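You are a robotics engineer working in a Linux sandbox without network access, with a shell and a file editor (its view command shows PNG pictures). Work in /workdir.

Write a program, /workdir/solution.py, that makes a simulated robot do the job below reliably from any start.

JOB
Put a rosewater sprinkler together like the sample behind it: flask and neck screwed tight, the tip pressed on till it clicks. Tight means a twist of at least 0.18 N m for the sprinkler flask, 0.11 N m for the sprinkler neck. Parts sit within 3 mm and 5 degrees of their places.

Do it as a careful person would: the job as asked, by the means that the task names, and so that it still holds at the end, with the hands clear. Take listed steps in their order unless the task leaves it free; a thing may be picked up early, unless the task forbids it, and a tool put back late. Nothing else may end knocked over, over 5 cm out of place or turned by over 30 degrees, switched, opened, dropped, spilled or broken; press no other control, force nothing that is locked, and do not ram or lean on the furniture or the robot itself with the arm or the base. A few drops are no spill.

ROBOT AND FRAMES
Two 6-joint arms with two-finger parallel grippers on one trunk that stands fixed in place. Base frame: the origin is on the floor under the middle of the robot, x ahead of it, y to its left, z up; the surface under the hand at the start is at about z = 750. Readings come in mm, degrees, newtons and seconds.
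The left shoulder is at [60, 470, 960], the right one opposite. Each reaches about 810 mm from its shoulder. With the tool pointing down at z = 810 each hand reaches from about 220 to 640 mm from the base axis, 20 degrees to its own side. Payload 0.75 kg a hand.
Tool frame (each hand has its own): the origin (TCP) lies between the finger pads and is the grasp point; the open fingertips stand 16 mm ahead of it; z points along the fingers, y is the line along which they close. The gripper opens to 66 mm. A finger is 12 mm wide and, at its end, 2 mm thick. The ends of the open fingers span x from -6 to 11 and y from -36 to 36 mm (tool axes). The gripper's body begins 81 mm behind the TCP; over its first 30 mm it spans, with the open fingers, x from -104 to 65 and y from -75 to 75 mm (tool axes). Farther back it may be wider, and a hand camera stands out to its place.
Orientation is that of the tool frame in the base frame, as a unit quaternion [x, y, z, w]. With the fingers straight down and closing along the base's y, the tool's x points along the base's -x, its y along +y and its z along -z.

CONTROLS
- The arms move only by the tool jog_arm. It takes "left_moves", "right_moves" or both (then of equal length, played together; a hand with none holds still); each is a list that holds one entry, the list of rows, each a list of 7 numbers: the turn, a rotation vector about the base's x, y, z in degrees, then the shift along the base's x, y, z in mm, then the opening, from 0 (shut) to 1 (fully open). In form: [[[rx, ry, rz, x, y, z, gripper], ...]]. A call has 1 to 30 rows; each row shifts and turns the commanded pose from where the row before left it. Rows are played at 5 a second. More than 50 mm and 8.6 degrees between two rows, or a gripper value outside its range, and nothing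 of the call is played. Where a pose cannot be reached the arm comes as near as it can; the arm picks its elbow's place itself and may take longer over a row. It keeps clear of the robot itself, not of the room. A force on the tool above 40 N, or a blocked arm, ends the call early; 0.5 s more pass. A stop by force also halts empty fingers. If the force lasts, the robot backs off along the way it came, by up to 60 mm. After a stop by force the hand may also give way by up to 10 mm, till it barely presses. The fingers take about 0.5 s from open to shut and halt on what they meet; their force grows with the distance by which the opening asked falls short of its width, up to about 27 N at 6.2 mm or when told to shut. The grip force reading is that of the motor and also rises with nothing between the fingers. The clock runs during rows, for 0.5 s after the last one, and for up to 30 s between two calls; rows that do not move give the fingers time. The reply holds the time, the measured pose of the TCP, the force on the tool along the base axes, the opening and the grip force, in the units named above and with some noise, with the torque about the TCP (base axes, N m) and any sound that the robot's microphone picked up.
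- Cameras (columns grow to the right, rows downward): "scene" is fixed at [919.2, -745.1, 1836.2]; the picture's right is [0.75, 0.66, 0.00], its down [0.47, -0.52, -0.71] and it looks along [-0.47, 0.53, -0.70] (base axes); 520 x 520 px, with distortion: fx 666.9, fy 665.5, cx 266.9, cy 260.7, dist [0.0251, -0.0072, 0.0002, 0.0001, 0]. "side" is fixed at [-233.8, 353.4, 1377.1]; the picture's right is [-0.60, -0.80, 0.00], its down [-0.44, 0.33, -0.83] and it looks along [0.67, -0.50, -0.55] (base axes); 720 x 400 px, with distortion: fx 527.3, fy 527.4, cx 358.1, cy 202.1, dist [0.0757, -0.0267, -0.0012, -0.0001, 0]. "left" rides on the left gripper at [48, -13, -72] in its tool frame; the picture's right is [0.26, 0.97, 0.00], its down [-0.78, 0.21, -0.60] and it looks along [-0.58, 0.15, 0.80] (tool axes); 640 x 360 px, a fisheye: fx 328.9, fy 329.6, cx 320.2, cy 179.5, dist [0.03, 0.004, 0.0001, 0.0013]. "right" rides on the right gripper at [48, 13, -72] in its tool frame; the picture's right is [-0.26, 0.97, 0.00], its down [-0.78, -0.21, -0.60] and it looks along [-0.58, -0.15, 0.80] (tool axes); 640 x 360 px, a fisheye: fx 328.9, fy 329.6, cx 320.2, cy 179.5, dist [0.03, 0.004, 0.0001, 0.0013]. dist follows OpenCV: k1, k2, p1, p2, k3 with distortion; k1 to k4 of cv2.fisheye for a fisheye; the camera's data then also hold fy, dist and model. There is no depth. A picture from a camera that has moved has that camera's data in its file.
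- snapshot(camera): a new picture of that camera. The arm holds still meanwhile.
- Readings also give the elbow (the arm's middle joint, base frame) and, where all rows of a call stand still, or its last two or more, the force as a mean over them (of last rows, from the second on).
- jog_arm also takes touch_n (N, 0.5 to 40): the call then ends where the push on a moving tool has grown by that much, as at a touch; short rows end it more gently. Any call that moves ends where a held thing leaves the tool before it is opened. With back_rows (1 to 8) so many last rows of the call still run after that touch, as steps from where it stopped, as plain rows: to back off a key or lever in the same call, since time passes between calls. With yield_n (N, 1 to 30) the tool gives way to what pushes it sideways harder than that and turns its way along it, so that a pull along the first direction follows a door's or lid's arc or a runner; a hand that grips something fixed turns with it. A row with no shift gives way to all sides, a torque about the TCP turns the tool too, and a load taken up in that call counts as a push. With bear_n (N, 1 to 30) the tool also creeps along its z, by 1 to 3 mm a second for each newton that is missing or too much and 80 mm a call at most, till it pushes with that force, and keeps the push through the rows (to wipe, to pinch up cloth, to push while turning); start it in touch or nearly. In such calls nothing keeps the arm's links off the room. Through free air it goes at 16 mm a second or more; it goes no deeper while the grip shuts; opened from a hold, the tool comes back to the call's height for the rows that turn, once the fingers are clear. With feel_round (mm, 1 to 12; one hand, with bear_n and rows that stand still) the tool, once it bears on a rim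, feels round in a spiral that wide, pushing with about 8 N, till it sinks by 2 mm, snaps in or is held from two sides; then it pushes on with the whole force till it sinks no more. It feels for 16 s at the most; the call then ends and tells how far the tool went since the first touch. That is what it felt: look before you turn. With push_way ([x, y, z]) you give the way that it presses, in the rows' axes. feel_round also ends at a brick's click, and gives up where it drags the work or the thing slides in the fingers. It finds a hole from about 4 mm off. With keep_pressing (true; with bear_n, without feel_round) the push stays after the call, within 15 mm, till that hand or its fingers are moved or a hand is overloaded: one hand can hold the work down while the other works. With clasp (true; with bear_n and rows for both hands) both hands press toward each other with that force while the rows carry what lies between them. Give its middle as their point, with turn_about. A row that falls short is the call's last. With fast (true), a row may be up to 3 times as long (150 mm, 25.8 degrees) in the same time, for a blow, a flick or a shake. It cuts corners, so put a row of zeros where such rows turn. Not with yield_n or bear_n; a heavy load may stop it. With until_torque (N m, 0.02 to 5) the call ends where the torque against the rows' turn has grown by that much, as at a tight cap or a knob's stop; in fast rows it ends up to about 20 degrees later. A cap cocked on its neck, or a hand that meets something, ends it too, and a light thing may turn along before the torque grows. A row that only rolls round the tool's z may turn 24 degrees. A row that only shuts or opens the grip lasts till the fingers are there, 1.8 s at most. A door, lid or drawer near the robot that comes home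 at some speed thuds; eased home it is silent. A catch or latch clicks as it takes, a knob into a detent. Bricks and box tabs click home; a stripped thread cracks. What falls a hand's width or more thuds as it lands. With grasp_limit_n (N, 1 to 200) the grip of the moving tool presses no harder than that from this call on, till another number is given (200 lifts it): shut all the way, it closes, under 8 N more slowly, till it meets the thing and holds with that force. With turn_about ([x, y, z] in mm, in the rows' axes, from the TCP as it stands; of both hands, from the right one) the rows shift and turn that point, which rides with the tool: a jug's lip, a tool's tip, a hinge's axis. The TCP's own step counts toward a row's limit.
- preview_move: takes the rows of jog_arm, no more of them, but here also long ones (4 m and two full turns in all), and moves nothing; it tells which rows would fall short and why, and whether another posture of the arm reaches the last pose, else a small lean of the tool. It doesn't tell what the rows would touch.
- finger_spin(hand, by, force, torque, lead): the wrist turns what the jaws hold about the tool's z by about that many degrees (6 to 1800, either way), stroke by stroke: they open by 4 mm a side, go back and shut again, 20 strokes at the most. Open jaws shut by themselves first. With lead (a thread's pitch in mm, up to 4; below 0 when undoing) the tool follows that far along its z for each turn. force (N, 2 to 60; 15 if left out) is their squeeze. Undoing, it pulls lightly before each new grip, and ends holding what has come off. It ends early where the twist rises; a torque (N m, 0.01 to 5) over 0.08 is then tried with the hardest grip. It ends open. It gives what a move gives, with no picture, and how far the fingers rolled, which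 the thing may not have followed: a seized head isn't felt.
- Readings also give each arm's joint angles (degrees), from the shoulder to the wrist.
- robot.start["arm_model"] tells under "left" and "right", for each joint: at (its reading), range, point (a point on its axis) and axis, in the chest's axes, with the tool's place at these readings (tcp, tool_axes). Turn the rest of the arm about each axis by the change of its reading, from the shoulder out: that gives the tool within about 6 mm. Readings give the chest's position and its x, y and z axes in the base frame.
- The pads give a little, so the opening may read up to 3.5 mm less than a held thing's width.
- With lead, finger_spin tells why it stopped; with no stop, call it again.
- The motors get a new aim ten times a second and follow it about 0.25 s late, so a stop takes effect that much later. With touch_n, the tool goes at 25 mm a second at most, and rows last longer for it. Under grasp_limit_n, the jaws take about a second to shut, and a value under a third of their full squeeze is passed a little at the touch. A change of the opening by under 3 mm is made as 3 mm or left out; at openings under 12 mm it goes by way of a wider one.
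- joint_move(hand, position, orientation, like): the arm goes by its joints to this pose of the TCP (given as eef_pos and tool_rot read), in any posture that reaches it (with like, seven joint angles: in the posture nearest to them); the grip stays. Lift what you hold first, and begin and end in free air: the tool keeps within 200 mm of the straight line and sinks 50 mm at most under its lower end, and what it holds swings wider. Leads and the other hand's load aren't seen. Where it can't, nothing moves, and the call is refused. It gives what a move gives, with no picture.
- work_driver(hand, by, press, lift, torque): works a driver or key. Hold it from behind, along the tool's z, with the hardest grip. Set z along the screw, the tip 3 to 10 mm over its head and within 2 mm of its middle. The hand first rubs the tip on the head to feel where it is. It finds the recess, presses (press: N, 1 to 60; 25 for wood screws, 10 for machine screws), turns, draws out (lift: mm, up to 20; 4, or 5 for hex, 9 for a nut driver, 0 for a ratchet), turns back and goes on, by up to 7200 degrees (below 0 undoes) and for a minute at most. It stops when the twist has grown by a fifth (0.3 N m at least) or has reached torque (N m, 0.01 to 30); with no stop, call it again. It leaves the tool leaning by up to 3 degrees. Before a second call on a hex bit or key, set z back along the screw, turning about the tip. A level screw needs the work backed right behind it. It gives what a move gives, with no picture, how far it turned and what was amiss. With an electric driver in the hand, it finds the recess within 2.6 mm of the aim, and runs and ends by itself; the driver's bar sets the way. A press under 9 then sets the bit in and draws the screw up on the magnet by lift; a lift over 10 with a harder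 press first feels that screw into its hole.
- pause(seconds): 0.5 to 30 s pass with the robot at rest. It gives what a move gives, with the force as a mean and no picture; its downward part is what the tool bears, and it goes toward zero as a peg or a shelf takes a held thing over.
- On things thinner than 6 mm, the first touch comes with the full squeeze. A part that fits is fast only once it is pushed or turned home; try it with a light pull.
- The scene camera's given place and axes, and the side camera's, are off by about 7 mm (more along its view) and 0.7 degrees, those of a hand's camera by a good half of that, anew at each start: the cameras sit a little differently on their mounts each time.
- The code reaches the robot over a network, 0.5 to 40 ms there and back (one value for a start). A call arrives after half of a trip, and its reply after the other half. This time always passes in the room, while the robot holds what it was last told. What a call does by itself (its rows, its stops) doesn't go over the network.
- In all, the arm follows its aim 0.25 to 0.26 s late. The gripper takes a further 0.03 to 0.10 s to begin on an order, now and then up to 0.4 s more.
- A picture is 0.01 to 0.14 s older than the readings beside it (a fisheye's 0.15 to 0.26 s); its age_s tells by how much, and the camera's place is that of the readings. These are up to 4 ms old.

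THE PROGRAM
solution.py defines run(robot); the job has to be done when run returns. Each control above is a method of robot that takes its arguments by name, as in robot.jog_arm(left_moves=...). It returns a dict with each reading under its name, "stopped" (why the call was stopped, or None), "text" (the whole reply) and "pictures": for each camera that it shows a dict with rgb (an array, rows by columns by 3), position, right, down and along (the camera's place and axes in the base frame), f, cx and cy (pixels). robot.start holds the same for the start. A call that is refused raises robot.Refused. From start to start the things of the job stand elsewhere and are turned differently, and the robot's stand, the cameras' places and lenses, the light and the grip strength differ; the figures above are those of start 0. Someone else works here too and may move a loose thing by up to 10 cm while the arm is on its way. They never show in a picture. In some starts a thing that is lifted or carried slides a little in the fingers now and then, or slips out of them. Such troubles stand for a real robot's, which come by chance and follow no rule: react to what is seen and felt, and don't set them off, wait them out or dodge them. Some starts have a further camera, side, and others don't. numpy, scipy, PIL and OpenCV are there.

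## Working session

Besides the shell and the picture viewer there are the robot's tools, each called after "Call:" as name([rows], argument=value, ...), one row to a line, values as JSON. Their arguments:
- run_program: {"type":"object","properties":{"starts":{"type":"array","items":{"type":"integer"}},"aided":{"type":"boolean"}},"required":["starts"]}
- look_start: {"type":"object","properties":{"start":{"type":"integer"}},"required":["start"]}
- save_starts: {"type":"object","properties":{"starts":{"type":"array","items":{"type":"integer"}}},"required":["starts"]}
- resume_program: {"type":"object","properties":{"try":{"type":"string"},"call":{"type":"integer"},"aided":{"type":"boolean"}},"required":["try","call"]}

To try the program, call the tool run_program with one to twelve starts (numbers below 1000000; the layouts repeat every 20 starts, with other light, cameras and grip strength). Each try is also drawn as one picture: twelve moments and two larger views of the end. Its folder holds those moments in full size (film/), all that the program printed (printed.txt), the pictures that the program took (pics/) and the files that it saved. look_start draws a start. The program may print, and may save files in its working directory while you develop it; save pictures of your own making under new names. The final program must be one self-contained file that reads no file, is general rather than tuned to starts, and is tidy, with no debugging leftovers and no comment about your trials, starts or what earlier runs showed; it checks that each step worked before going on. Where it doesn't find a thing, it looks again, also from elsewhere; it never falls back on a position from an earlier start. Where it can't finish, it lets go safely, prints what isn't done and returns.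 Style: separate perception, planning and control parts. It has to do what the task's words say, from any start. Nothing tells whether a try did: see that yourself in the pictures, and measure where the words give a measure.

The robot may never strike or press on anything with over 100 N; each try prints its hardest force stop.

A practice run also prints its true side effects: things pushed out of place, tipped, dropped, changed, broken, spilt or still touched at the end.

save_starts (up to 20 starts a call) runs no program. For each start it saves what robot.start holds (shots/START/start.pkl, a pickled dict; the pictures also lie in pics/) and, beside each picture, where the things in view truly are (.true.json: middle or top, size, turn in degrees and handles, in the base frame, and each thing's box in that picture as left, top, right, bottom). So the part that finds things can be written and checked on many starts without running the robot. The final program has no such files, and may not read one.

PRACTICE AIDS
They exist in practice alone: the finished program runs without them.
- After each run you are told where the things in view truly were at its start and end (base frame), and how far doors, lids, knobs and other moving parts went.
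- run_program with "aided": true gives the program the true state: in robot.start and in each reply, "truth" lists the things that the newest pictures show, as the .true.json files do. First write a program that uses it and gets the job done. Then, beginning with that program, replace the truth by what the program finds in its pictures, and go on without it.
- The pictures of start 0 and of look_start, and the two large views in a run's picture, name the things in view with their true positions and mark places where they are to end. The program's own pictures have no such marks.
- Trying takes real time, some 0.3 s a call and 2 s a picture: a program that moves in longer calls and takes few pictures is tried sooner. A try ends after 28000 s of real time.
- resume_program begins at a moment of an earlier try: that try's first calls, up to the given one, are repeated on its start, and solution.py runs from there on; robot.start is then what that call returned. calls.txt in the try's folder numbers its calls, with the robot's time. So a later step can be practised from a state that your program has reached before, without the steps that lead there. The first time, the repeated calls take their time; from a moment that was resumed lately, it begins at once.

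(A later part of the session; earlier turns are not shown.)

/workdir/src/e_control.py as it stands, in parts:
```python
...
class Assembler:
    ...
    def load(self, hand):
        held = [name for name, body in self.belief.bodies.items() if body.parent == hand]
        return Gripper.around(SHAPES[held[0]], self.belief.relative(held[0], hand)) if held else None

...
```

View /workdir/start0/pics/000_scene.png

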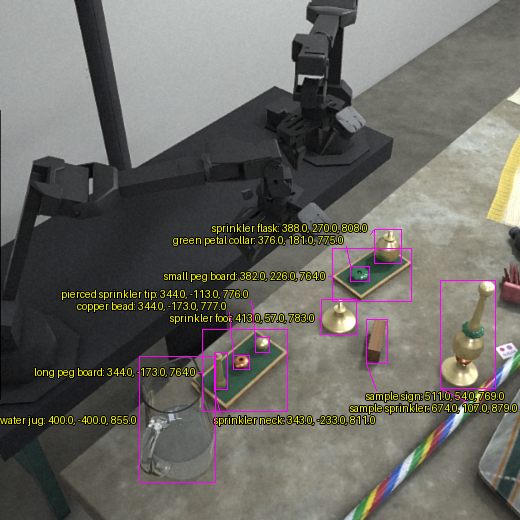

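```bash
cd /workdir && cut -c1-210 runs/026_start7/printed.txt | grep -v "^  look" | head -150
```

```text
site [298.14  69.87 750.  ] [407.55  49.44 749.98]
TOOK bead left
     bead #68 rel [ -0.17  -0.54 101.52] tilt 3.4 z 867.0 roll 3.2 lag -0.3 F [1.5, -4.9, -2.6] Tz -0.01 gap 29.4 T y98 t1 z851
     bead #71 rel [-1.71  4.48 77.74] tilt 0.3 z 843.5 roll 0.4 lag -0.1 F [-2.7, 5.0, 0.0] Tz -0.04 gap 29.4 T y98 t4 z826
     bead #74 rel [-1.72  2.32 72.36] tilt 0.1 z 838.1 roll -0.1 lag 0.1 F [-3.8, 5.3, 0.4] Tz -0.05 gap 29.4 T y98 t4 z820
     bead #80 rel [ 1.12 -2.24 65.69] tilt 0.5 z 831.4 roll -0.2 lag 0.1 F [-2.0, 1.3, 5.3] Tz -0.02 gap 29.4 T y97 t10 z812
     bead #81 rel [ 0.78 -1.92 63.61] tilt 0.4 z 829.3 roll -0.3 lag 0.2 F [0.2, -0.8, 1.9] Tz -0.03 gap 29.4 T y97 t12 z809
     bead #82 rel [ 0.03 -0.69 42.53] tilt 0.1 z 808.3 roll -0.6 lag -0.1 F [-2.9, 3.9, 5.7] Tz 0.01 gap 29.4 T y97 t1 z792
     bead #84 rel [ 0.38 -0.47 42.55] tilt 0.8 z 808.0 roll -0.6 lag -0.1 F [-2.9, 3.9, 5.7] Tz 0.01 gap 29.4 T y97 t1 z792
     bead #90 rel [ 0.11 -0.14 42.54] tilt 0.0 z 835.6 roll 0.2 lag -0.0 F [-0.2, 0.4, -5.0] Tz 0.05 gap 54.5 T y97 t0 z792
TOOK flask left
     flask #112 rel [-0.77  2.57 91.18] tilt 0.8 z 885.3 roll 2.7 lag -0.0 F [-1.2, 4.4, -2.7] Tz -0.01 gap 56.8 T y95 t2 z840
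     flask #115 rel [ 1.11 -0.55 81.84] tilt 0.0 z 876.0 roll 2.9 lag 0.2 F [1.1, -0.8, 0.2] Tz 0.0 gap 56.8 T y95 t1 z831
     flask #118 rel [ 0.95 -0.34 75.26] tilt 0.0 z 869.4 roll 2.9 lag 0.2 F [0.5, -0.4, 0.7] Tz -0.02 gap 56.8 T y95 t1 z824
     flask #121 rel [ 0.72 -0.63 63.9 ] tilt 0.1 z 858.0 roll 3.3 lag -0.1 F [0.8, -0.4, 0.2] Tz -0.01 gap 56.8 T y96 t1 z813
     flask #122 rel [ 0.48 -0.86 60.21] tilt 0.0 z 854.3 roll 3.4 lag -0.4 F [0.3, 0.8, 4.5] Tz 0.02 gap 56.8 T y96 t0 z810
     flask #124 rel [ 0.44 -0.51 60.22] tilt 0.3 z 854.3 roll 3.4 lag -0.3 F [0.3, 0.8, 4.5] Tz 0.02 gap 56.8 T y96 t0 z810
     flask #127 rel [ 0.   0.  59.9] tilt 0.0 z 853.7 roll 3.6 lag 0.0 F [-1.0, 0.7, 12.1] Tz 0.04 gap 56.8 T y96 t0 z810
     flask #128 rel [ 0.   0.  59.9] tilt 0.0 z 853.0 roll -129.2 lag -0.7 F [4.2, -6.9, 11.3] Tz 0.01 gap 56.8 132.81468256066444 T y-38 t0 z809
     flask #143 rel [-0.03  0.09 60.02] tilt 0.5 z 854.8 roll 163.0 lag -0.0 F [-2.4, 2.9, 10.0] Tz 0.06 gap 56.8 T y-38 t0 z809
     flask #144 rel [-0.03  0.09 60.02] tilt 0.5 z 852.3 roll -129.2 lag -0.8 F [1.7, -3.4, 11.0] Tz -0.03 gap 56.8 425.0388143748851 T y29 t0 z808
     flask #160 rel [-0.04  0.16 59.34] tilt 0.6 z 852.6 roll 162.9 lag 0.1 F [2.3, -2.9, 15.3] Tz 0.03 gap 56.8 T y29 t0 z808
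     flask #161 rel [-0.04  0.16 59.34] tilt 0.6 z 850.6 roll -128.9 lag -1.0 F [-0.2, -0.4, 11.0] Tz 0.0 gap 56.8 716.8678540738093 T y96 t0 z807
     flask #174 rel [-0.08  0.21 58.42] tilt 0.6 z 853.1 roll 163.0 lag 0.2 F [3.1, -3.9, 14.7] Tz -0.01 gap 56.8 T y96 t0 z807
     flask #175 rel [-0.08  0.21 58.42] tilt 0.6 z 850.7 roll -128.8 lag -0.9 F [2.7, -2.6, 8.6] Tz 0.0 gap 56.4 1008.6437836581181 T y164 t0 z806
     flask #187 rel [-0.09  0.24 57.53] tilt 0.6 z 850.7 roll 163.2 lag 0.2 F [2.8, -3.4, 15.7] Tz -0.01 gap 56.8 T y164 t0 z806
   !#188 stopped in row 6 (left hand): the torque grew by the amount asked; the commanded pose is now the measured one
     flask #190 rel [-0.09  0.24 57.53] tilt 0.6 z 850.1 roll 78.8 lag -1.8 F [2.1, -1.8, 1.0] Tz 0.12 gap 56.8 T y80 t0 z806
     flask #191 rel [-0.09  0.24 57.53] tilt 0.6 z 850.0 roll 75.9 lag -1.9 F [3.1, -4.5, 3.5] Tz 0.17 gap 56.8 T y77 t0 z806
     flask #192 rel [-0.09  0.24 57.53] tilt 0.6 z 850.0 roll 73.3 lag -2.3 F [1.9, -1.1, 6.1] Tz 0.23 gap 56.8 T y74 t0 z806
     flask #193 rel [-0.09  0.24 57.53] tilt 0.6 z 850.0 roll 70.2 lag -2.2 F [0.8, -1.1, 5.0] Tz 0.22 gap 56.8 T y71 t0 z806
     flask #194 rel [-0.09  0.24 57.53] tilt 0.6 z 850.1 roll 66.8 lag -1.8 F [0.1, 0.6, 2.6] Tz 0.17 gap 56.8 T y68 t0 z806
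     flask #195 rel [-0.09  0.24 57.53] tilt 0.6 z 850.1 roll 63.9 lag -1.9 F [-0.1, 0.4, 1.1] Tz 0.12 gap 56.8 T y65 t0 z806
     flask #196 rel [-0.09  0.24 57.53] tilt 0.6 z 849.9 roll 61.0 lag -2.0 F [1.0, 0.8, 3.6] Tz 0.16 gap 56.8 T y62 t0 z806
     flask #197 rel [-0.09  0.24 57.53] tilt 0.6 z 850.0 roll 58.2 lag -2.2 F [0.3, 1.0, 2.5] Tz 0.19 gap 56.8 T y60 t0 z806
     flask #198 rel [-0.09  0.24 57.53] tilt 0.6 z 850.0 roll 55.0 lag -2.0 F [0.4, 0.9, 2.1] Tz 0.13 gap 56.8 T y56 t0 z806
     flask #199 rel [-0.09  0.24 57.53] tilt 0.6 z 849.9 roll 52.0 lag -2.0 F [0.1, 0.5, 1.5] Tz 0.15 gap 56.8 T y53 t0 z806
     flask #199 rel [-0.09  0.24 57.53] tilt 0.6 z 849.9 roll 52.0 lag -2.0 F [0.1, 0.5, 1.5] Tz 0.15 gap 56.8 1119.8065242069918 T y53 t0 z806
     flask #204 rel [-0.08  0.22 56.29] tilt 0.6 z 934.4 roll 54.3 lag -0.7 F [-0.4, -1.0, -4.7] Tz 0.02 gap 66.0 T y54 t0 z806
TOOK collar left
     collar #222 rel [  2.32   0.15 117.94] tilt 1.1 z 939.9 roll 3.7 lag -0.4 F [-2.6, 3.8, -0.8] Tz 0.01 gap 38.3 T y45 t2 z922
     collar #225 rel [  1.92  -1.38 109.17] tilt 0.9 z 931.2 roll 3.5 lag -0.4 F [6.2, -9.4, -0.4] Tz 0.01 gap 38.3 T y45 t2 z913
     collar #228 rel [-0.9   0.32 97.49] tilt 0.2 z 919.5 roll 3.2 lag -0.2 F [-1.6, 3.0, -0.4] Tz -0.03 gap 38.3 T y45 t2 z902
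     collar #234 rel [ 0.01 -0.42 88.96] tilt 0.5 z 911.0 roll 3.3 lag 0.0 F [0.4, 0.0, 2.9] Tz -0.03 gap 38.3 T y45 t2 z894
     collar #235 rel [-0.04  0.05 72.9 ] tilt 0.6 z 895.0 roll 3.3 lag 0.1 F [-0.2, -1.2, 5.9] Tz -0.01 gap 38.3 T y45 t2 z878
     collar #237 rel [-0.46  0.53 72.91] tilt 0.5 z 894.8 roll 3.3 lag 0.1 F [-0.2, -1.2, 5.9] Tz -0.01 gap 38.3 T y45 t2 z878
     collar #243 rel [-0.06  0.23 72.71] tilt 0.0 z 923.1 roll 3.3 lag -0.2 F [0.0, -0.4, -4.6] Tz 0.03 gap 64.4 T y45 t0 z878
TOOK neck right
     neck #263 rel [  0.93  -1.67 116.94] tilt 1.4 z 964.8 roll -3.0 lag -0.4 F [-3.2, -6.5, -1.8] Tz 0.03 gap 14.5 T y173 t1 z922
     neck #266 rel [ -0.67   1.12 104.37] tilt 0.3 z 952.2 roll -3.4 lag -0.3 F [5.4, 13.7, 0.0] Tz 0.0 gap 14.5 T y173 t1 z910
     neck #269 rel [  1.18   1.18 100.76] tilt 0.6 z 948.5 roll -3.3 lag -0.2 F [2.3, 3.0, 0.2] Tz 0.0 gap 14.5 T y173 t1 z906
     neck #274 rel [ 1.51  1.1  92.33] tilt 0.7 z 940.1 roll -3.3 lag -0.3 F [2.3, 2.8, 6.5] Tz 0.01 gap 14.5 T y173 t1 z897
     neck #275 rel [ 1.49  1.2  92.23] tilt 0.7 z 940.0 roll -3.2 lag -0.5 F [0.9, 1.7, 6.8] Tz -0.01 gap 14.5 T y173 t2 z897
     neck #276 rel [ 1.73  1.48 92.21] tilt 0.8 z 940.0 roll -3.2 lag -0.5 F [2.5, 4.0, 8.4] Tz 0.0 gap 14.5 T y173 t2 z897
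     neck #278 rel [ 1.37  1.18 92.01] tilt 2.3 z 940.0 roll -3.2 lag -0.5 F [2.5, 4.0, 8.4] Tz 0.0 gap 14.5 T y173 t2 z897
     neck #281 rel [  0.58  -0.29 105.52] tilt 2.8 z 953.5 roll -3.2 lag -0.2 F [0.5, 2.3, -4.5] Tz 0.01 gap 14.5 T y173 t2 z910
     neck #284 rel [ -1.02  -0.27 105.3 ] tilt 0.8 z 953.2 roll -2.9 lag -0.5 F [5.5, 12.4, -0.2] Tz -0.01 gap 14.5 T y173 t0 z911
     neck #287 rel [ -0.14   0.15 100.22] tilt 0.5 z 948.1 roll -3.1 lag -0.5 F [-1.5, -1.5, 1.0] Tz 0.01 gap 14.5 T y173 t0 z905
     neck #293 rel [ 0.38  0.86 91.7 ] tilt 0.6 z 939.5 roll -3.3 lag -0.0 F [-0.1, 0.8, 4.8] Tz 0.03 gap 14.5 T y173 t0 z897
     neck #294 rel [-0.35  0.36 87.89] tilt 0.5 z 935.7 roll -3.2 lag -0.2 F [-0.5, -1.2, 2.1] Tz -0.04 gap 14.5 T y173 t0 z893
     neck #295 rel [-0.27  0.53 87.78] tilt 0.4 z 935.6 roll -3.1 lag -0.3 F [-2.7, -3.6, 4.2] Tz -0.01 gap 14.5 T y172 t0 z893
     neck #296 rel [-0.37  0.36 87.78] tilt 0.4 z 935.6 roll -3.1 lag -0.4 F [-2.7, -5.7, 5.8] Tz 0.0 gap 14.5 T y172 t0 z893
     neck #298 rel [-0.28  0.66 87.9 ] tilt 0.7 z 935.8 roll -3.1 lag -0.4 F [-2.7, -5.7, 5.8] Tz 0.0 gap 14.5 T y172 t0 z893
     neck #304 rel [-0.16  0.09 87.85] tilt 0.6 z 1016.3 roll -3.3 lag -0.4 F [-4.1, -8.7, -3.1] Tz -0.01 gap 39.6 T y172 t0 z893
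     neck #323 rel [-0.03  0.08 87.52] tilt 0.5 z 937.9 roll 162.9 lag -1.6 F [-2.1, 4.6, 10.6] Tz 0.02 gap 13.9 T y173 t0 z893
     neck #324 rel [-0.03  0.08 87.52] tilt 0.5 z 936.5 roll -129.5 lag -2.1 F [0.6, -1.3, 7.6] Tz 0.02 gap 13.9 292.3732849357268 T y-118 t0 z892
     neck #338 rel [ 0.01  0.08 87.28] tilt 0.5 z 936.8 roll 162.6 lag -1.6 F [3.6, -4.0, 15.5] Tz 0.0 gap 13.9 T y-117 t0 z892
     neck #339 rel [ 0.01  0.08 87.28] tilt 0.5 z 935.4 roll -129.8 lag -1.8 F [1.5, -4.3, 9.5] Tz -0.01 gap 13.9 584.7361852720097 T y-48 t0 z891
     neck #355 rel [ 0.03  0.08 86.22] tilt 0.5 z 935.5 roll 162.6 lag -1.6 F [-1.2, 2.8, 10.3] Tz 0.02 gap 13.9 T y-48 t0 z891
     neck #356 rel [ 0.03  0.08 86.22] tilt 0.5 z 934.2 roll -129.5 lag -2.0 F [-1.2, 1.0, 9.2] Tz 0.03 gap 13.9 876.8492795166374 T y21 t0 z890
     neck #372 rel [ 0.04  0.08 85.09] tilt 0.5 z 932.7 roll 162.5 lag -1.4 F [-0.8, 2.3, 11.5] Tz 0.01 gap 14.5 T y21 t0 z890
   !#373 stopped in row 15 (left hand): the torque grew by the amount asked; the commanded pose is now the measured one
     neck #375 rel [ 0.04  0.08 85.09] tilt 0.5 z 929.9 roll -82.3 lag -1.4 F [0.5, -1.8, 13.0] Tz 0.0 gap 14.5 T y161 t0 z889
     neck #376 rel [ 0.04  0.08 85.09] tilt 0.5 z 929.9 roll -85.9 lag -0.8 F [3.3, -6.5, 14.3] Tz 0.0 gap 14.5 T y158 t0 z889
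     neck #377 rel [ 0.04  0.08 85.09] tilt 0.5 z 929.9 roll -88.4 lag -1.3 F [3.7, -5.0, 13.3] Tz 0.08 gap 14.5 T y155 t0 z889
     neck #378 rel [ 0.04  0.08 85.09] tilt 0.5 z 929.9 roll -91.7 lag -1.0 F [0.1, 0.1, 8.8] Tz 0.08 gap 14.5 T y152 t0 z889
     neck #379 rel [ 0.04  0.08 85.09] tilt 0.5 z 929.8 roll -94.4 lag -1.3 F [3.1, -4.3, 13.3] Tz 0.11 gap 14.5 T y149 t0 z889
     neck #380 rel [ 0.04  0.08 85.09] tilt 0.5 z 929.8 roll -97.3 lag -1.4 F [-0.5, 1.0, 9.8] Tz 0.14 gap 14.5 T y147 t0 z889
     neck #381 rel [ 0.04  0.08 85.09] tilt 0.5 z 929.8 roll -100.1 lag -1.6 F [2.1, -4.1, 12.2] Tz 0.15 gap 14.5 T y146 t0 z889
     neck #382 rel [ 0.04  0.08 85.09] tilt 0.5 z 929.7 roll -102.9 lag -1.8 F [-1.3, -0.1, 8.3] Tz 0.13 gap 14.5 T y144 t0 z889
     neck #383 rel [ 0.04  0.08 85.09] tilt 0.5 z 929.6 roll -105.8 lag -1.9 F [-1.1, -0.2, 9.5] Tz 0.24 gap 14.5 T y143 t0 z889
     neck #384 rel [ 0.04  0.08 85.09] tilt 0.5 z 929.3 roll -109.3 lag -1.4 F [-0.5, 0.4, 8.4] Tz 0.18 gap 14.5 T y142 t0 z889
     neck #384 rel [ 0.04  0.08 85.09] tilt 0.5 z 929.3 roll -109.3 lag -1.4 F [-0.5, 0.4, 8.4] Tz 0.18 gap 14.5 1148.6611184956403 T y142 t0 z889
     neck #389 rel [ 0.03  0.1  84.57] tilt 0.5 z 1015.5 roll -110.5 lag -0.4 F [0.1, -0.5, -4.4] Tz 0.03 gap 39.6 T y142 t0 z889
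TOOK tip left
     tip #408 rel [  0.75  -1.87 135.94] tilt 1.0 z 1052.0 roll 2.4 lag -1.6 F [3.7, -4.4, 0.5] Tz 0.02 gap 26.1 T y95 t0 z1025
     tip #411 rel [  0.52  -0.16 112.46] tilt 0.2 z 1028.6 roll 2.6 lag -1.6 F [0.5, -1.4, 2.6] Tz -0.04 gap 26.1 T y96 t1 z1001
     tip #414 rel [  0.35   0.19 104.6 ] tilt 0.2 z 1020.7 roll 2.7 lag -1.5 F [1.2, -1.1, 2.2] Tz -0.01 gap 26.1 T y96 t1 z994
     tip #416 rel [-0.01 -0.46 96.91] tilt 0.1 z 1013.0 roll 3.0 lag -1.8 F [4.1, -5.1, 4.2] Tz -0.02 gap 26.1 T y96 t1 z986
     tip #417 rel [ 0.   -0.49 96.81] tilt 0.1 z 1012.9 roll 3.0 lag -2.0 F [3.3, -5.7, 4.0] Tz 0.0 gap 26.1 T y96 t1 z986
     tip #418 rel [-0.18 -0.31 95.18] tilt 0.1 z 1011.3 roll 3.0 lag -2.0 F [1.9, -4.0, 9.8] Tz 0.0 gap 26.1 T y96 t1 z985
     tip #419 rel [-0.3  -0.18 95.09] tilt 0.0 z 1011.2 roll 3.0 lag -1.9 F [1.4, -2.3, 9.5] Tz 0.07 gap 26.1 T y96 t1 z984
     tip #421 rel [-0.08  0.16 95.36] tilt 0.4 z 1011.4 roll 3.0 lag -1.9 F [1.4, -2.3, 9.5] Tz 0.07 gap 26.1 T y96 t1 z984
     tip #423 rel [ 0.08 -0.06 94.8 ] tilt 0.1 z 1011.2 roll 3.0 lag -1.7 F [0.7, -1.4, 7.9] Tz 0.0 gap 26.1 3 [ 0.01 -0.45] T y96 t1 z984
     tip #424 rel [ 0.08 -0.06 94.8 ] tilt 0.1 z 1010.2 roll 3.0 lag -1.7 F [1.1, -1.4, 10.1] Tz 0.02 gap 26.1 6 [ 0.19 -0.33] T y96 t1 z983
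     tip #425 rel [ 0.08 -0.06 94.8 ] tilt 0.1 z 1009.6 roll 3.0 lag -1.7 F [2.0, -3.3, 14.3] Tz 0.0 gap 26.1 9 [-0.11  0.14] T y96 t2 z982
   !#426 heard: snap
     tip #426 rel [ 0.08 -0.06 94.8 ] tilt 0.1 z 1005.6 roll 3.0 lag -1.8 F [0.9, -0.1, 14.4] Tz 0.05 gap 26.1 12 [-0.43  0.69] T y96 t2 z979
     tip #427 rel [ 0.08 -0.06 94.8 ] tilt 0.1 z 1003.9 roll 3.0 lag -1.8 F [3.4, -8.5, 24.6] Tz 0.02 gap 26.1 15 [-0.06  0.06] T y95 t0 z979
     tip #428 rel [ 0.08 -0.06 94.8 ] tilt 0.1 z 1000.8 roll 3.0 lag -1.8 F [1.1, -3.2, 23.0] Tz 0.02 gap 26.1 18 [-0.96  1.07] T y95 t0 z979
     tip #429 rel [ 0.08 -0.06 94.8 ] tilt 0.1 z 990.8 roll 3.2 lag -2.0 F [4.4, -7.9, 26.3] Tz 0.04 gap 22.8 21 [-1.64  2.12] T y91 t0 z979
     tip #435 rel [ 0.11 -0.08 94.72] tilt 0.1 z 1038.4 roll 3.0 lag -1.7 F [0.6, -0.3, -3.4] Tz 0.01 gap 51.8 T y91 t0 z979
Traceback (most recent call last):
  File "solution.py", line 1382, in run
    A.use(None)
    ~~~~~^^^^^^
  File "solution.py", line 1122, in use
    return self.arms[hand]
           ~~~~~~~~~^^^^^^
KeyError: None
```

```bash
cd /workdir && cat t8.py t7.py lg.py ov.py jc.py; cat e13.py; python t8.py 2>&1 | tail -50
```

```text
import time,sys
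for f in('src/a_geometry.py','src/b_belief.py','src/d_planning.py','devtruth.py'): exec(open(f).read())
from tools import *
for s in (map(int,sys.argv[1:]) if sys.argv[1:] else range(20)):
    S=load(s); T=tdict(list(truth(s).values())); B=Belief(S); seed_truth(B,T); P=Planner(B); P.mark_area(); t=time.time()
    B.put('sample',SHAPES['foot'],None,pose([*T['sample']['centre'][:2],750]),[.1]*6)
    sites=P.sites()
    if not len(sites): print(s,'no site'); continue
    site=sites[0]; out='%2d move %3d site %d,%d L%d R%d'%(s,np.linalg.norm(site-B.position('foot')),*site[:2],P.reach('left',site),P.reach('right',site))
    for n,p in PARTS.items():
        bottom=site if n=='foot' else B.position(p.base)+p.loose*UP
        g=P.grip(n,bottom); out+=' | %s '%n[:4]+('%s%2d/%4d %.1f'%(g[1][0],angle_between(g[2][:,2],-UP)+.5,(bearing(g[2][:,1])-90-P.heading(g[1],B.position(n))+180)%360-180,g[0]) if g else 'NONE')
        B.put(n,SHAPES[n],p.base,pose(site if n=='foot' else p.home*UP),[.1]*6)
    print(out,'%.1fs'%(time.time()-t))
exec(open('src/a_geometry.py').read()); exec(open('src/b_belief.py').read()); exec(open('devtruth.py').read())
from tools import *
import sys
def rect(d,xs,ys):
    X,Y=np.meshgrid(xs,ys,indexing='ij'); P=np.dstack([X,Y,0*X+750]); L=Lens(d); loc=inward(given_pose(d),P); uv=L.project(loc).astype(np.float32); uv[loc[...,2]<10]=-9
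    return cv2.remap(d['rgb'],uv[...,0],uv[...,1],cv2.INTER_LINEAR)
xs=np.arange(750,150,-2.); ys=np.arange(400,-440,-2.); ims=[]
px=lambda p:(int((400-p[1])/2),int((750-p[0])/2))
for s in map(int,sys.argv[1:]):
    S=load(s); T=tdict(list(truth(s).values())); im=rect(S['pictures']['scene'],xs,ys).copy()
    for c,r,col in(((60,-470),555,(255,0,0)),((60,470),565,(0,0,255)),((60,470),690,(120,120,255))): cv2.circle(im,px(c),r//2,col,1)
    for n,r in(('jug',200),('sample',160),('foot',37)): cv2.circle(im,px(T[n]['centre']),r//2,(255,255,0),1)
    for x in(200,300,400): cv2.line(im,px((x,400)),px((x,360)),(0,255,0))
    cv2.putText(im,str(s),(3,15),0,.6,(0,255,0),2); ims.append(im)
save('a',grid(ims,4))
import pickle,sys,numpy as np
np.set_printoptions(precision=1,suppress=True,linewidth=200)
L=pickle.load(open('/workdir/runs/%s/log.pkl'%sys.argv[1],'rb')); a,b=int(sys.argv[2]),int(sys.argv[3])
for i,(n,k,r) in list(enumerate(L))[a:b]:
    if n=='snapshot': print(i,'snap',k['camera'],[(t['name'][-5:],t['centre'][:2],t['yaw'],t['tilt']) for t in r.get('truth',[]) if 'foot' in t['name']]); continue
    for h in('left','right'):
        if h+'_moves' in k or k.get('hand')==h:
            m=np.array(k[h+'_moves'][0]) if h+'_moves' in k else np.zeros((1,7)); print(i,h[0],len(m),m[:,:6].sum(0),'g%.2f'%m[-1,6],{a:b for a,b in k.items() if 'moves' not in a},'->',r[h+'_eef_pos'],r[h+'_joint angles'][6],r[h+'_force'],r[h+'_finger_gap'],(r['stopped'] or '')[:70])
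import sys; from tools import *
run=sys.argv[1]; ims=[cv2.imread('runs/%s/o%02d.jpg'%(run,int(i)))[...,::-1] for i in sys.argv[2:]]; save('a',grid(ims,2 if len(ims)<5 else 3))
import pickle,sys
exec(open('/workdir/src/a_geometry.py').read()); exec(open('/workdir/src/b_belief.py').read())
np.set_printoptions(precision=2,suppress=True,linewidth=220)
L=pickle.load(open('/workdir/runs/%s/log.pkl'%sys.argv[1],'rb')); a,b=int(sys.argv[2]),int(sys.argv[3])
S=L[0][2]; C={h:Chain(S,h) for h in HANDS}; cmd={h:read_pose(S,h) for h in HANDS}; prev={h:C[h].zero for h in HANDS}; pc=dict(prev)
for i,(n,k,r) in enumerate(L):
    if n=='joint_move': cmd[k['hand']]=pose(k['position'],Rotation.from_quat(k['orientation']).as_matrix()); hs=[k['hand']]
    elif n=='jog_arm':
        hs=[h for h in HANDS if h+'_moves' in k]
        for h in hs:
            for row in k[h+'_moves'][0]: cmd[h]=pose(cmd[h][:3,3]+row[3:6],turn(row[:3])@cmd[h][:3,:3])
            if r['stopped'] and 'measured one' in r['text']: cmd[h]=read_pose(r,h)
    else: continue
    for h in hs:
        q=C[h].refine(np.array(r[h+'_joint angles'])[Chain.MOVING],read_pose(r,h)); qc=C[h].solve(cmd[h],q)
        if qc is None: qc=q*np.nan
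        if a<=i<b: print(i,h[0],'%2d'%len(k.get(h+'_moves',[[]])[0]),'q',q,'dcmd',(qc-pc[h])[:5],'dq',(q-prev[h])[:5],'cmd-q',(qc-q)[:5],'z %.1f'%r[h+'_eef_pos'][2],r[h+'_force'],'j3',r[h+'_joint angles'][2])
        prev[h]=q; pc[h]=qc
def run(robot):
    R=spy_on(robot); A=Assembler(R); B=A.belief; P=A.planner
    try:
        dev_survey(A,R); site=P.sites()[0]; print('site',site,B.position('foot'))
        _,hand,axes=P.grip('foot',site); arm=A.use(hand); A.hover(arm,'foot',axes); A.close_in(arm,'foot',axes); B.hand_over('foot',hand,A.IN_HAND)
        ch=arm.chain; z0=arm.tool[2,3]
        def show(tag):
            print(tag,'d %.0f dz %.1f'%(P.reach(hand,arm.tool[:3,3]),arm.tool[2,3]-z0),'q',arm.joints[:5],'lag',(ch.solve(arm.command,arm.joints)-arm.joints)[:5],arm.read('force'))
        show('start'); T=arm.command
        for i in range(14):
            if arm._play([shifted(arm.command,2.5*k*UP) for k in(1,2)],rest=1): break
            show('up')
            if arm.tool[2,3]-z0>30: break
        inward_=-turn(UP*P.heading(hand,arm.tool[:3,3]))[:,0]
        arm._play([shifted(arm.command,(T[2,3]+12-arm.command[2,3])*k/10*UP) for k in range(1,11)],rest=1); show('down')
        for i in range(8):
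            if arm._play([shifted(arm.command,2.5*k*inward_) for k in(1,2,3,4)],rest=1): break
            show('in')
    finally: pickle.dump(R.log,open('log.pkl','wb'))
 0 move  61 site 352,48 L513 R595 | foot l 0/ -40 0.3 | bead l36/ -20 5.7 | flas l 0/ -40 0.3 | coll l 0/  20 0.2 | neck r20/ -40 2.9 | tip r20/   0 1.8 2.2s
 1 move 115 site 353,48 L513 R595 | foot r20/   0 1.0 | bead r12/ -80 1.7 | flas l 0/ -40 0.3 | coll l 0/   0 0.0 | neck r12/   0 2.8 | tip l28/  20 2.1 1.4s
 2 move 124 site 335,63 L491 R600 | foot l 0/ -40 0.7 | bead r12/ -80 1.8 | flas l 0/ -40 0.3 | coll l 0/   0 0.0 | neck r20/ -80 3.0 | tip r20/   0 2.1 2.4s
 3 move 110 site 319,-40 L572 R501 | foot r20/   0 1.0 | bead r12/ -80 3.0 | flas l 0/   0 1.1 | coll l12/  20 1.0 | neck r 0/  40 0.3 | tip r20/  60 2.2 2.0s
 4 move 132 site 329,-33 L570 R512 | foot r12/  20 0.9 | bead r12/ -80 1.7 | flas l 0/ -20 1.2 | coll l12/   0 0.7 | neck r 0/  20 0.4 | tip r 0/ -40 1.0 0.6s
 5 move  36 site 400,-41 L614 R547 | foot r12/   0 0.6 | bead r12/ -80 1.9 | flas l20/   0 2.6 | coll l20/   0 1.0 | neck r 0/  40 1.2 | tip r28/  60 2.8 1.8s
 6 move  97 site 325,65 L483 R598 | foot l 0/ -20 1.3 | bead l28/ -20 3.7 | flas l 0/   0 1.5 | coll l 0/   0 0.3 | neck r12/ -40 3.5 | tip r20/   0 2.0 4.2s
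 7 move 113 site 298,69 L465 R589 | foot l 0/ -39 0.3 | bead l20/   0 1.8 | flas l 0/ -20 0.2 | coll l 0/  20 0.2 | neck r12/ -40 2.9 | tip r20/   0 1.8 2.8s
 8 move 162 site 421,-60 L641 R546 | foot l36/   0 2.1 | bead r12/ -60 1.4 | flas l20/  20 3.3 | coll l28/  20 2.3 | neck r 0/  80 1.5 | tip r28/  80 2.8 2.9s
 9 move   0 site 402,141 L474 R699 | foot l 0/ -20 0.3 | bead l20/ -20 1.7 | flas l 0/  20 0.6 | coll l 0/  40 0.4 | neck l36/   0 2.5 | tip l12/ -20 0.9 1.0s
10 move 115 site 344,-42 L585 R513 | foot r20/   0 1.0 | bead r12/ -80 1.8 | flas l12/  40 2.0 | coll l12/   0 0.7 | neck r 0/  40 0.3 | tip r 0/ -20 0.8 0.9s
11 move  82 site 382,99 L491 R653 | foot l 0/ -60 0.6 | bead l20/ -20 3.1 | flas l 0/ -40 0.3 | coll l 0/  40 0.3 | neck l36/   0 3.2 | tip l20/  60 3.1 3.5s
12 move   0 site 447,109 L529 R696 | foot l 0/ -40 0.7 | bead l20/   0 1.7 | flas l 0/   0 0.3 | coll l12/  20 1.0 | neck l36/   0 3.4 | tip l12/   0 0.6 1.1s
13 move  85 site 318,67 L479 R595 | foot l 0/   0 0.0 | bead l20/ -20 2.6 | flas l 0/ -40 0.3 | coll l 0/ -20 0.2 | neck r20/ -80 3.1 | tip r28/   0 1.4 2.8s
14 move 105 site 407,-67 L640 R531 | foot r20/   0 1.0 | bead r12/ -80 1.8 | flas l20/   0 3.2 | coll l28/   0 2.1 | neck r 0/  40 0.6 | tip r20/  40 2.0 2.4s
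15 move 105 site 339,117 L450 R650 | foot l 0/ -40 0.3 | bead l20/   0 1.0 | flas l 0/ -20 0.2 | coll l 0/   0 0.0 | neck l36/   0 2.5 | tip l 0/  80 2.9 1.9s
16 move  82 site 383,94 L495 R650 | foot l20/   0 1.0 | bead l20/   0 2.5 | flas l 0/ -40 0.3 | coll l12/ -20 1.0 | neck l36/   0 3.4 | tip l12/  60 2.3 3.5s
17 move 173 site 354,-49 L597 R513 | foot l20/   0 1.0 | bead NONE | flas l12/  20 2.1 | coll l20/   0 1.0 | neck r 0/  20 0.2 | tip r12/   0 0.6 1.0s
18 move  83 site 345,-42 L586 R513 | foot r 0/  40 0.5 | bead r12/ -80 1.7 | flas l12/  20 1.9 | coll l12/   0 0.9 | neck r 0/  60 0.5 | tip r 0/ -20 0.8 0.7s
19 move 120 site 337,61 L493 R598 | foot l 0/ -60 1.4 | bead l28/ -20 4.4 | flas l 0/ -40 0.4 | coll l 0/ -20 0.2 | neck r20/ -60 3.0 | tip r20/   0 2.3 4.0s
```

```bash
cd /workdir && python jc.py 026_start7 184 194; python jc.py 026_start7 371 378; python lg.py 026_start7 186 191; python - <<'E'
import pickle
L=pickle.load(open('/workdir/runs/026_start7/log.pkl','rb'))
print(L[188][2]['text']); print(L[189][2]['text'])
E
```

```text
185 l  2 q [ 58.8   29.5   88.24   1.03  61.05 162.83] dcmd [ 0.03  0.6   0.49 -0.07 -1.07] dq [-0.    0.53  0.74 -0.   -1.26] cmd-q [ 0.32 -0.27 -0.38 -0.48  0.52] z 852.4 [1.4, -0.5, 3.7] j3 0.0
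186 l  4 q [ 58.97  29.57  88.3    0.76  61.   163.16] dcmd [-0. -0.  0.  0. -0.] dq [ 0.17  0.08  0.06 -0.26 -0.05] cmd-q [ 0.15 -0.35 -0.44 -0.22  0.57] z 851.5 [1.4, -0.7, 8.0] j3 0.0
187 l  2 q [ 58.97  29.59  88.3    0.76  60.99 163.16] dcmd [-0.03  0.87  0.59 -0.07  0.01] dq [ 0.    0.01  0.   -0.   -0.01] cmd-q [ 0.12  0.51  0.15 -0.29  0.59] z 851.4 [2.8, -3.4, 15.7] j3 0.0
188 l 15 q [58.98 29.79 88.03  0.69 61.4  79.8 ] dcmd [-0.12 -0.36 -0.32  0.24 -0.32] dq [ 0.01  0.2  -0.27 -0.07  0.4 ] cmd-q [-0.01 -0.06  0.1   0.02 -0.13] z 851.0 [1.3, -2.0, 0.6] j3 0.0
189 l  2 q [59.02 29.78 88.04  0.68 61.43 80.47] dcmd [ 0.13  0.58  0.05 -0.31  0.71] dq [ 0.04 -0.    0.01 -0.02  0.03] cmd-q [ 0.08  0.52  0.14 -0.27  0.55] z 851.0 [1.1, -1.5, 2.9] j3 0.0
190 l  1 q [58.93 29.79 88.03  0.7  61.43 78.8 ] dcmd [ 0.  0. -0. -0.  0.] dq [-0.09  0.   -0.01  0.02 -0.  ] cmd-q [ 0.18  0.52  0.14 -0.3   0.55] z 851.0 [2.1, -1.8, 1.0] j3 0.0
191 l  1 q [58.81 29.8  88.02  0.67 61.45 75.87] dcmd [ 0.  0. -0. -0.  0.] dq [-0.12  0.02 -0.01 -0.03  0.02] cmd-q [ 0.29  0.51  0.15 -0.26  0.54] z 850.9 [3.1, -4.5, 3.5] j3 0.0
192 l  1 q [58.76 29.79 88.04  0.69 61.44 73.3 ] dcmd [ 0.  0. -0. -0.  0.] dq [-0.04 -0.01  0.02  0.03 -0.01] cmd-q [ 0.34  0.52  0.13 -0.29  0.55] z 850.9 [1.9, -1.1, 6.1] j3 0.0
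193 l  1 q [58.72 29.8  88.02  0.72 61.5  70.21] dcmd [ 0.  0. -0. -0.  0.] dq [-0.05  0.01 -0.03  0.03  0.06] cmd-q [ 0.39  0.5   0.15 -0.32  0.49] z 850.9 [0.8, -1.1, 5.0] j3 0.0
371 l  4 q [ 58.43  21.91  84.08   0.8   72.9  162.5 ] dcmd [-0. -0.  0.  0. -0.] dq [ 0.04 -0.    0.01  0.   -0.1 ] cmd-q [-0.64 -0.37  1.22  1.16 -1.57] z 933.7 [-1.6, 2.4, 2.5] j3 0.0
372 l  2 q [ 58.42  21.95  84.06   0.83  72.97 162.5 ] dcmd [ 0.22  0.81  0.96 -0.12  0.1 ] dq [-0.01  0.04 -0.03  0.03  0.07] cmd-q [-0.42  0.4   2.21  1.01 -1.54] z 933.5 [-0.8, 2.3, 11.5] j3 0.0
373 l 15 q [ 57.78  22.83  83.14   2.    74.49 -79.33] dcmd [-0.26  0.44 -3.05  0.22  2.97] dq [-0.64  0.88 -0.92  1.17  1.52] cmd-q [-0.03 -0.04  0.07  0.07 -0.09] z 931.1 [0.1, 1.6, 2.0] j3 0.0
374 l  2 q [ 57.33  22.17  84.2    3.    73.23 -79.8 ] dcmd [-0.39  0.48  2.1   0.85 -1.41] dq [-0.45 -0.66  1.06  1.   -1.26] cmd-q [ 0.02  1.1   1.11 -0.08 -0.24] z 931.2 [2.9, -4.2, 14.3] j3 0.0
375 l  1 q [ 57.34  22.18  84.22   3.    73.22 -82.32] dcmd [ 0. -0.  0. -0. -0.] dq [ 0.01  0.    0.01  0.   -0.01] cmd-q [ 0.01  1.09  1.09 -0.08 -0.23] z 931.1 [0.5, -1.8, 13.0] j3 0.0
376 l  1 q [ 57.25  22.01  84.48   3.2   72.87 -85.86] dcmd [ 0. -0.  0. -0. -0.] dq [-0.09 -0.16  0.26  0.2  -0.35] cmd-q [ 0.11  1.25  0.83 -0.29  0.11] z 931.1 [3.3, -6.5, 14.3] j3 0.0
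377 l  1 q [ 57.24  22.02  84.47   3.22  72.89 -88.41] dcmd [ 0. -0.  0. -0. -0.] dq [-0.    0.01 -0.01  0.02  0.02] cmd-q [ 0.11  1.25  0.85 -0.3   0.09] z 931.1 [3.7, -5.0, 13.3] j3 0.0
186 l 4 [ 0. -0. -0.  0.  0.  0.] g0.00 {} -> [299.7, 67.1, 851.5] 163.2 [1.4, -0.7, 8.0] 56.8 
187 l 2 [ 1.3  0.7  0.2 -2.3  4.7 -9.9] g0.00 {} -> [299.7, 67.1, 851.4] 163.2 [2.8, -3.4, 15.7] 56.8 
188 l 15 [  -2.2   -0.3 -293.2    0.     0.     0. ] g0.00 {'until_torque': 0.08} -> [299.8, 67.3, 851.0] 79.8 [1.3, -2.0, 0.6] 56.8 stopped in row 6 (left hand): the torque grew by the amount asked; the
189 l 2 [ 1.3  0.5 -0.1 -2.1  3.3 -4.9] g0.00 {} -> [299.5, 67.3, 851.0] 80.5 [1.1, -1.5, 2.9] 56.8 
190 l 1 [-0.  0. -3.  0.  0.  0.] g0.00 {} -> [300.1, 67.6, 851.0] 78.8 [2.1, -1.8, 1.0] 56.8 
clock: 316.4
left_eef_pos: [299.8, 67.3, 851.0]
left_tool_rot: [-0.184, 0.983, -0.009, -0.002]
left_force: [1.3, -2.0, 0.6]
left_torque: [0.29, 0.13, -0.09]
left_finger_gap: 56.8
left_finger_force: 33.1
left_joint angles: [59.0, 29.8, 0.0, 88.0, 0.7, 61.4, 79.8]
left_elbow: [163.0, 298.0, 1191.1]
right_eef_pos: [250.3, -299.8, 1086.1]
right_tool_rot: [-0.365, 0.931, 0.008, 0.017]
right_force: [-0.2, 0.0, -0.3]
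right_torque: [-0.01, 0.01, 0.0]
right_finger_gap: 66.0
right_finger_force: 0.1
right_joint angles: [41.7, -20.9, 0.0, 106.2, 0.2, 92.6, -1.2]
right_elbow: [22.1, -504.1, 1262.0]
left joints allow a turn about the tool's z of: [250.0, -90.0]
chest position: [0.0, -0.0, 959.9]
chest axes: [[1.0, 0.0, 0.0], [0.0, 1.0, 0.0], [0.0, 0.0, 1.0]]
stopped in row 6 (left hand): the torque grew by the amount asked; the commanded pose is now the measured one
clock: 317.3
left_eef_pos: [299.5, 67.3, 851.0]
left_tool_rot: [-0.189, 0.982, -0.008, -0.002]
left_force: [1.1, -1.5, 2.9]
left_torque: [-0.54, -0.2, -0.07]
left_finger_gap: 56.8
left_finger_force: 33.3
left_joint angles: [59.0, 29.8, 0.0, 88.0, 0.7, 61.4, 80.5]
left_elbow: [163.0, 298.0, 1191.1]
right_eef_pos: [250.3, -299.8, 1086.1]
right_tool_rot: [-0.365, 0.931, 0.008, 0.017]
right_force: [-0.1, -0.3, 0.3]
right_torque: [-0.02, -0.01, 0.0]
right_finger_gap: 66.0
right_finger_force: 0.1
right_joint angles: [41.7, -20.9, 0.0, 106.2, 0.2, 92.6, -1.2]
right_elbow: [22.1, -504.1, 1262.0]
left joints allow a turn about the tool's z of: [250.0, -90.0]
chest position: [0.0, -0.0, 959.9]
chest axes: [[1.0, 0.0, 0.0], [0.0, 1.0, 0.0], [0.0, 0.0, 1.0]]
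```

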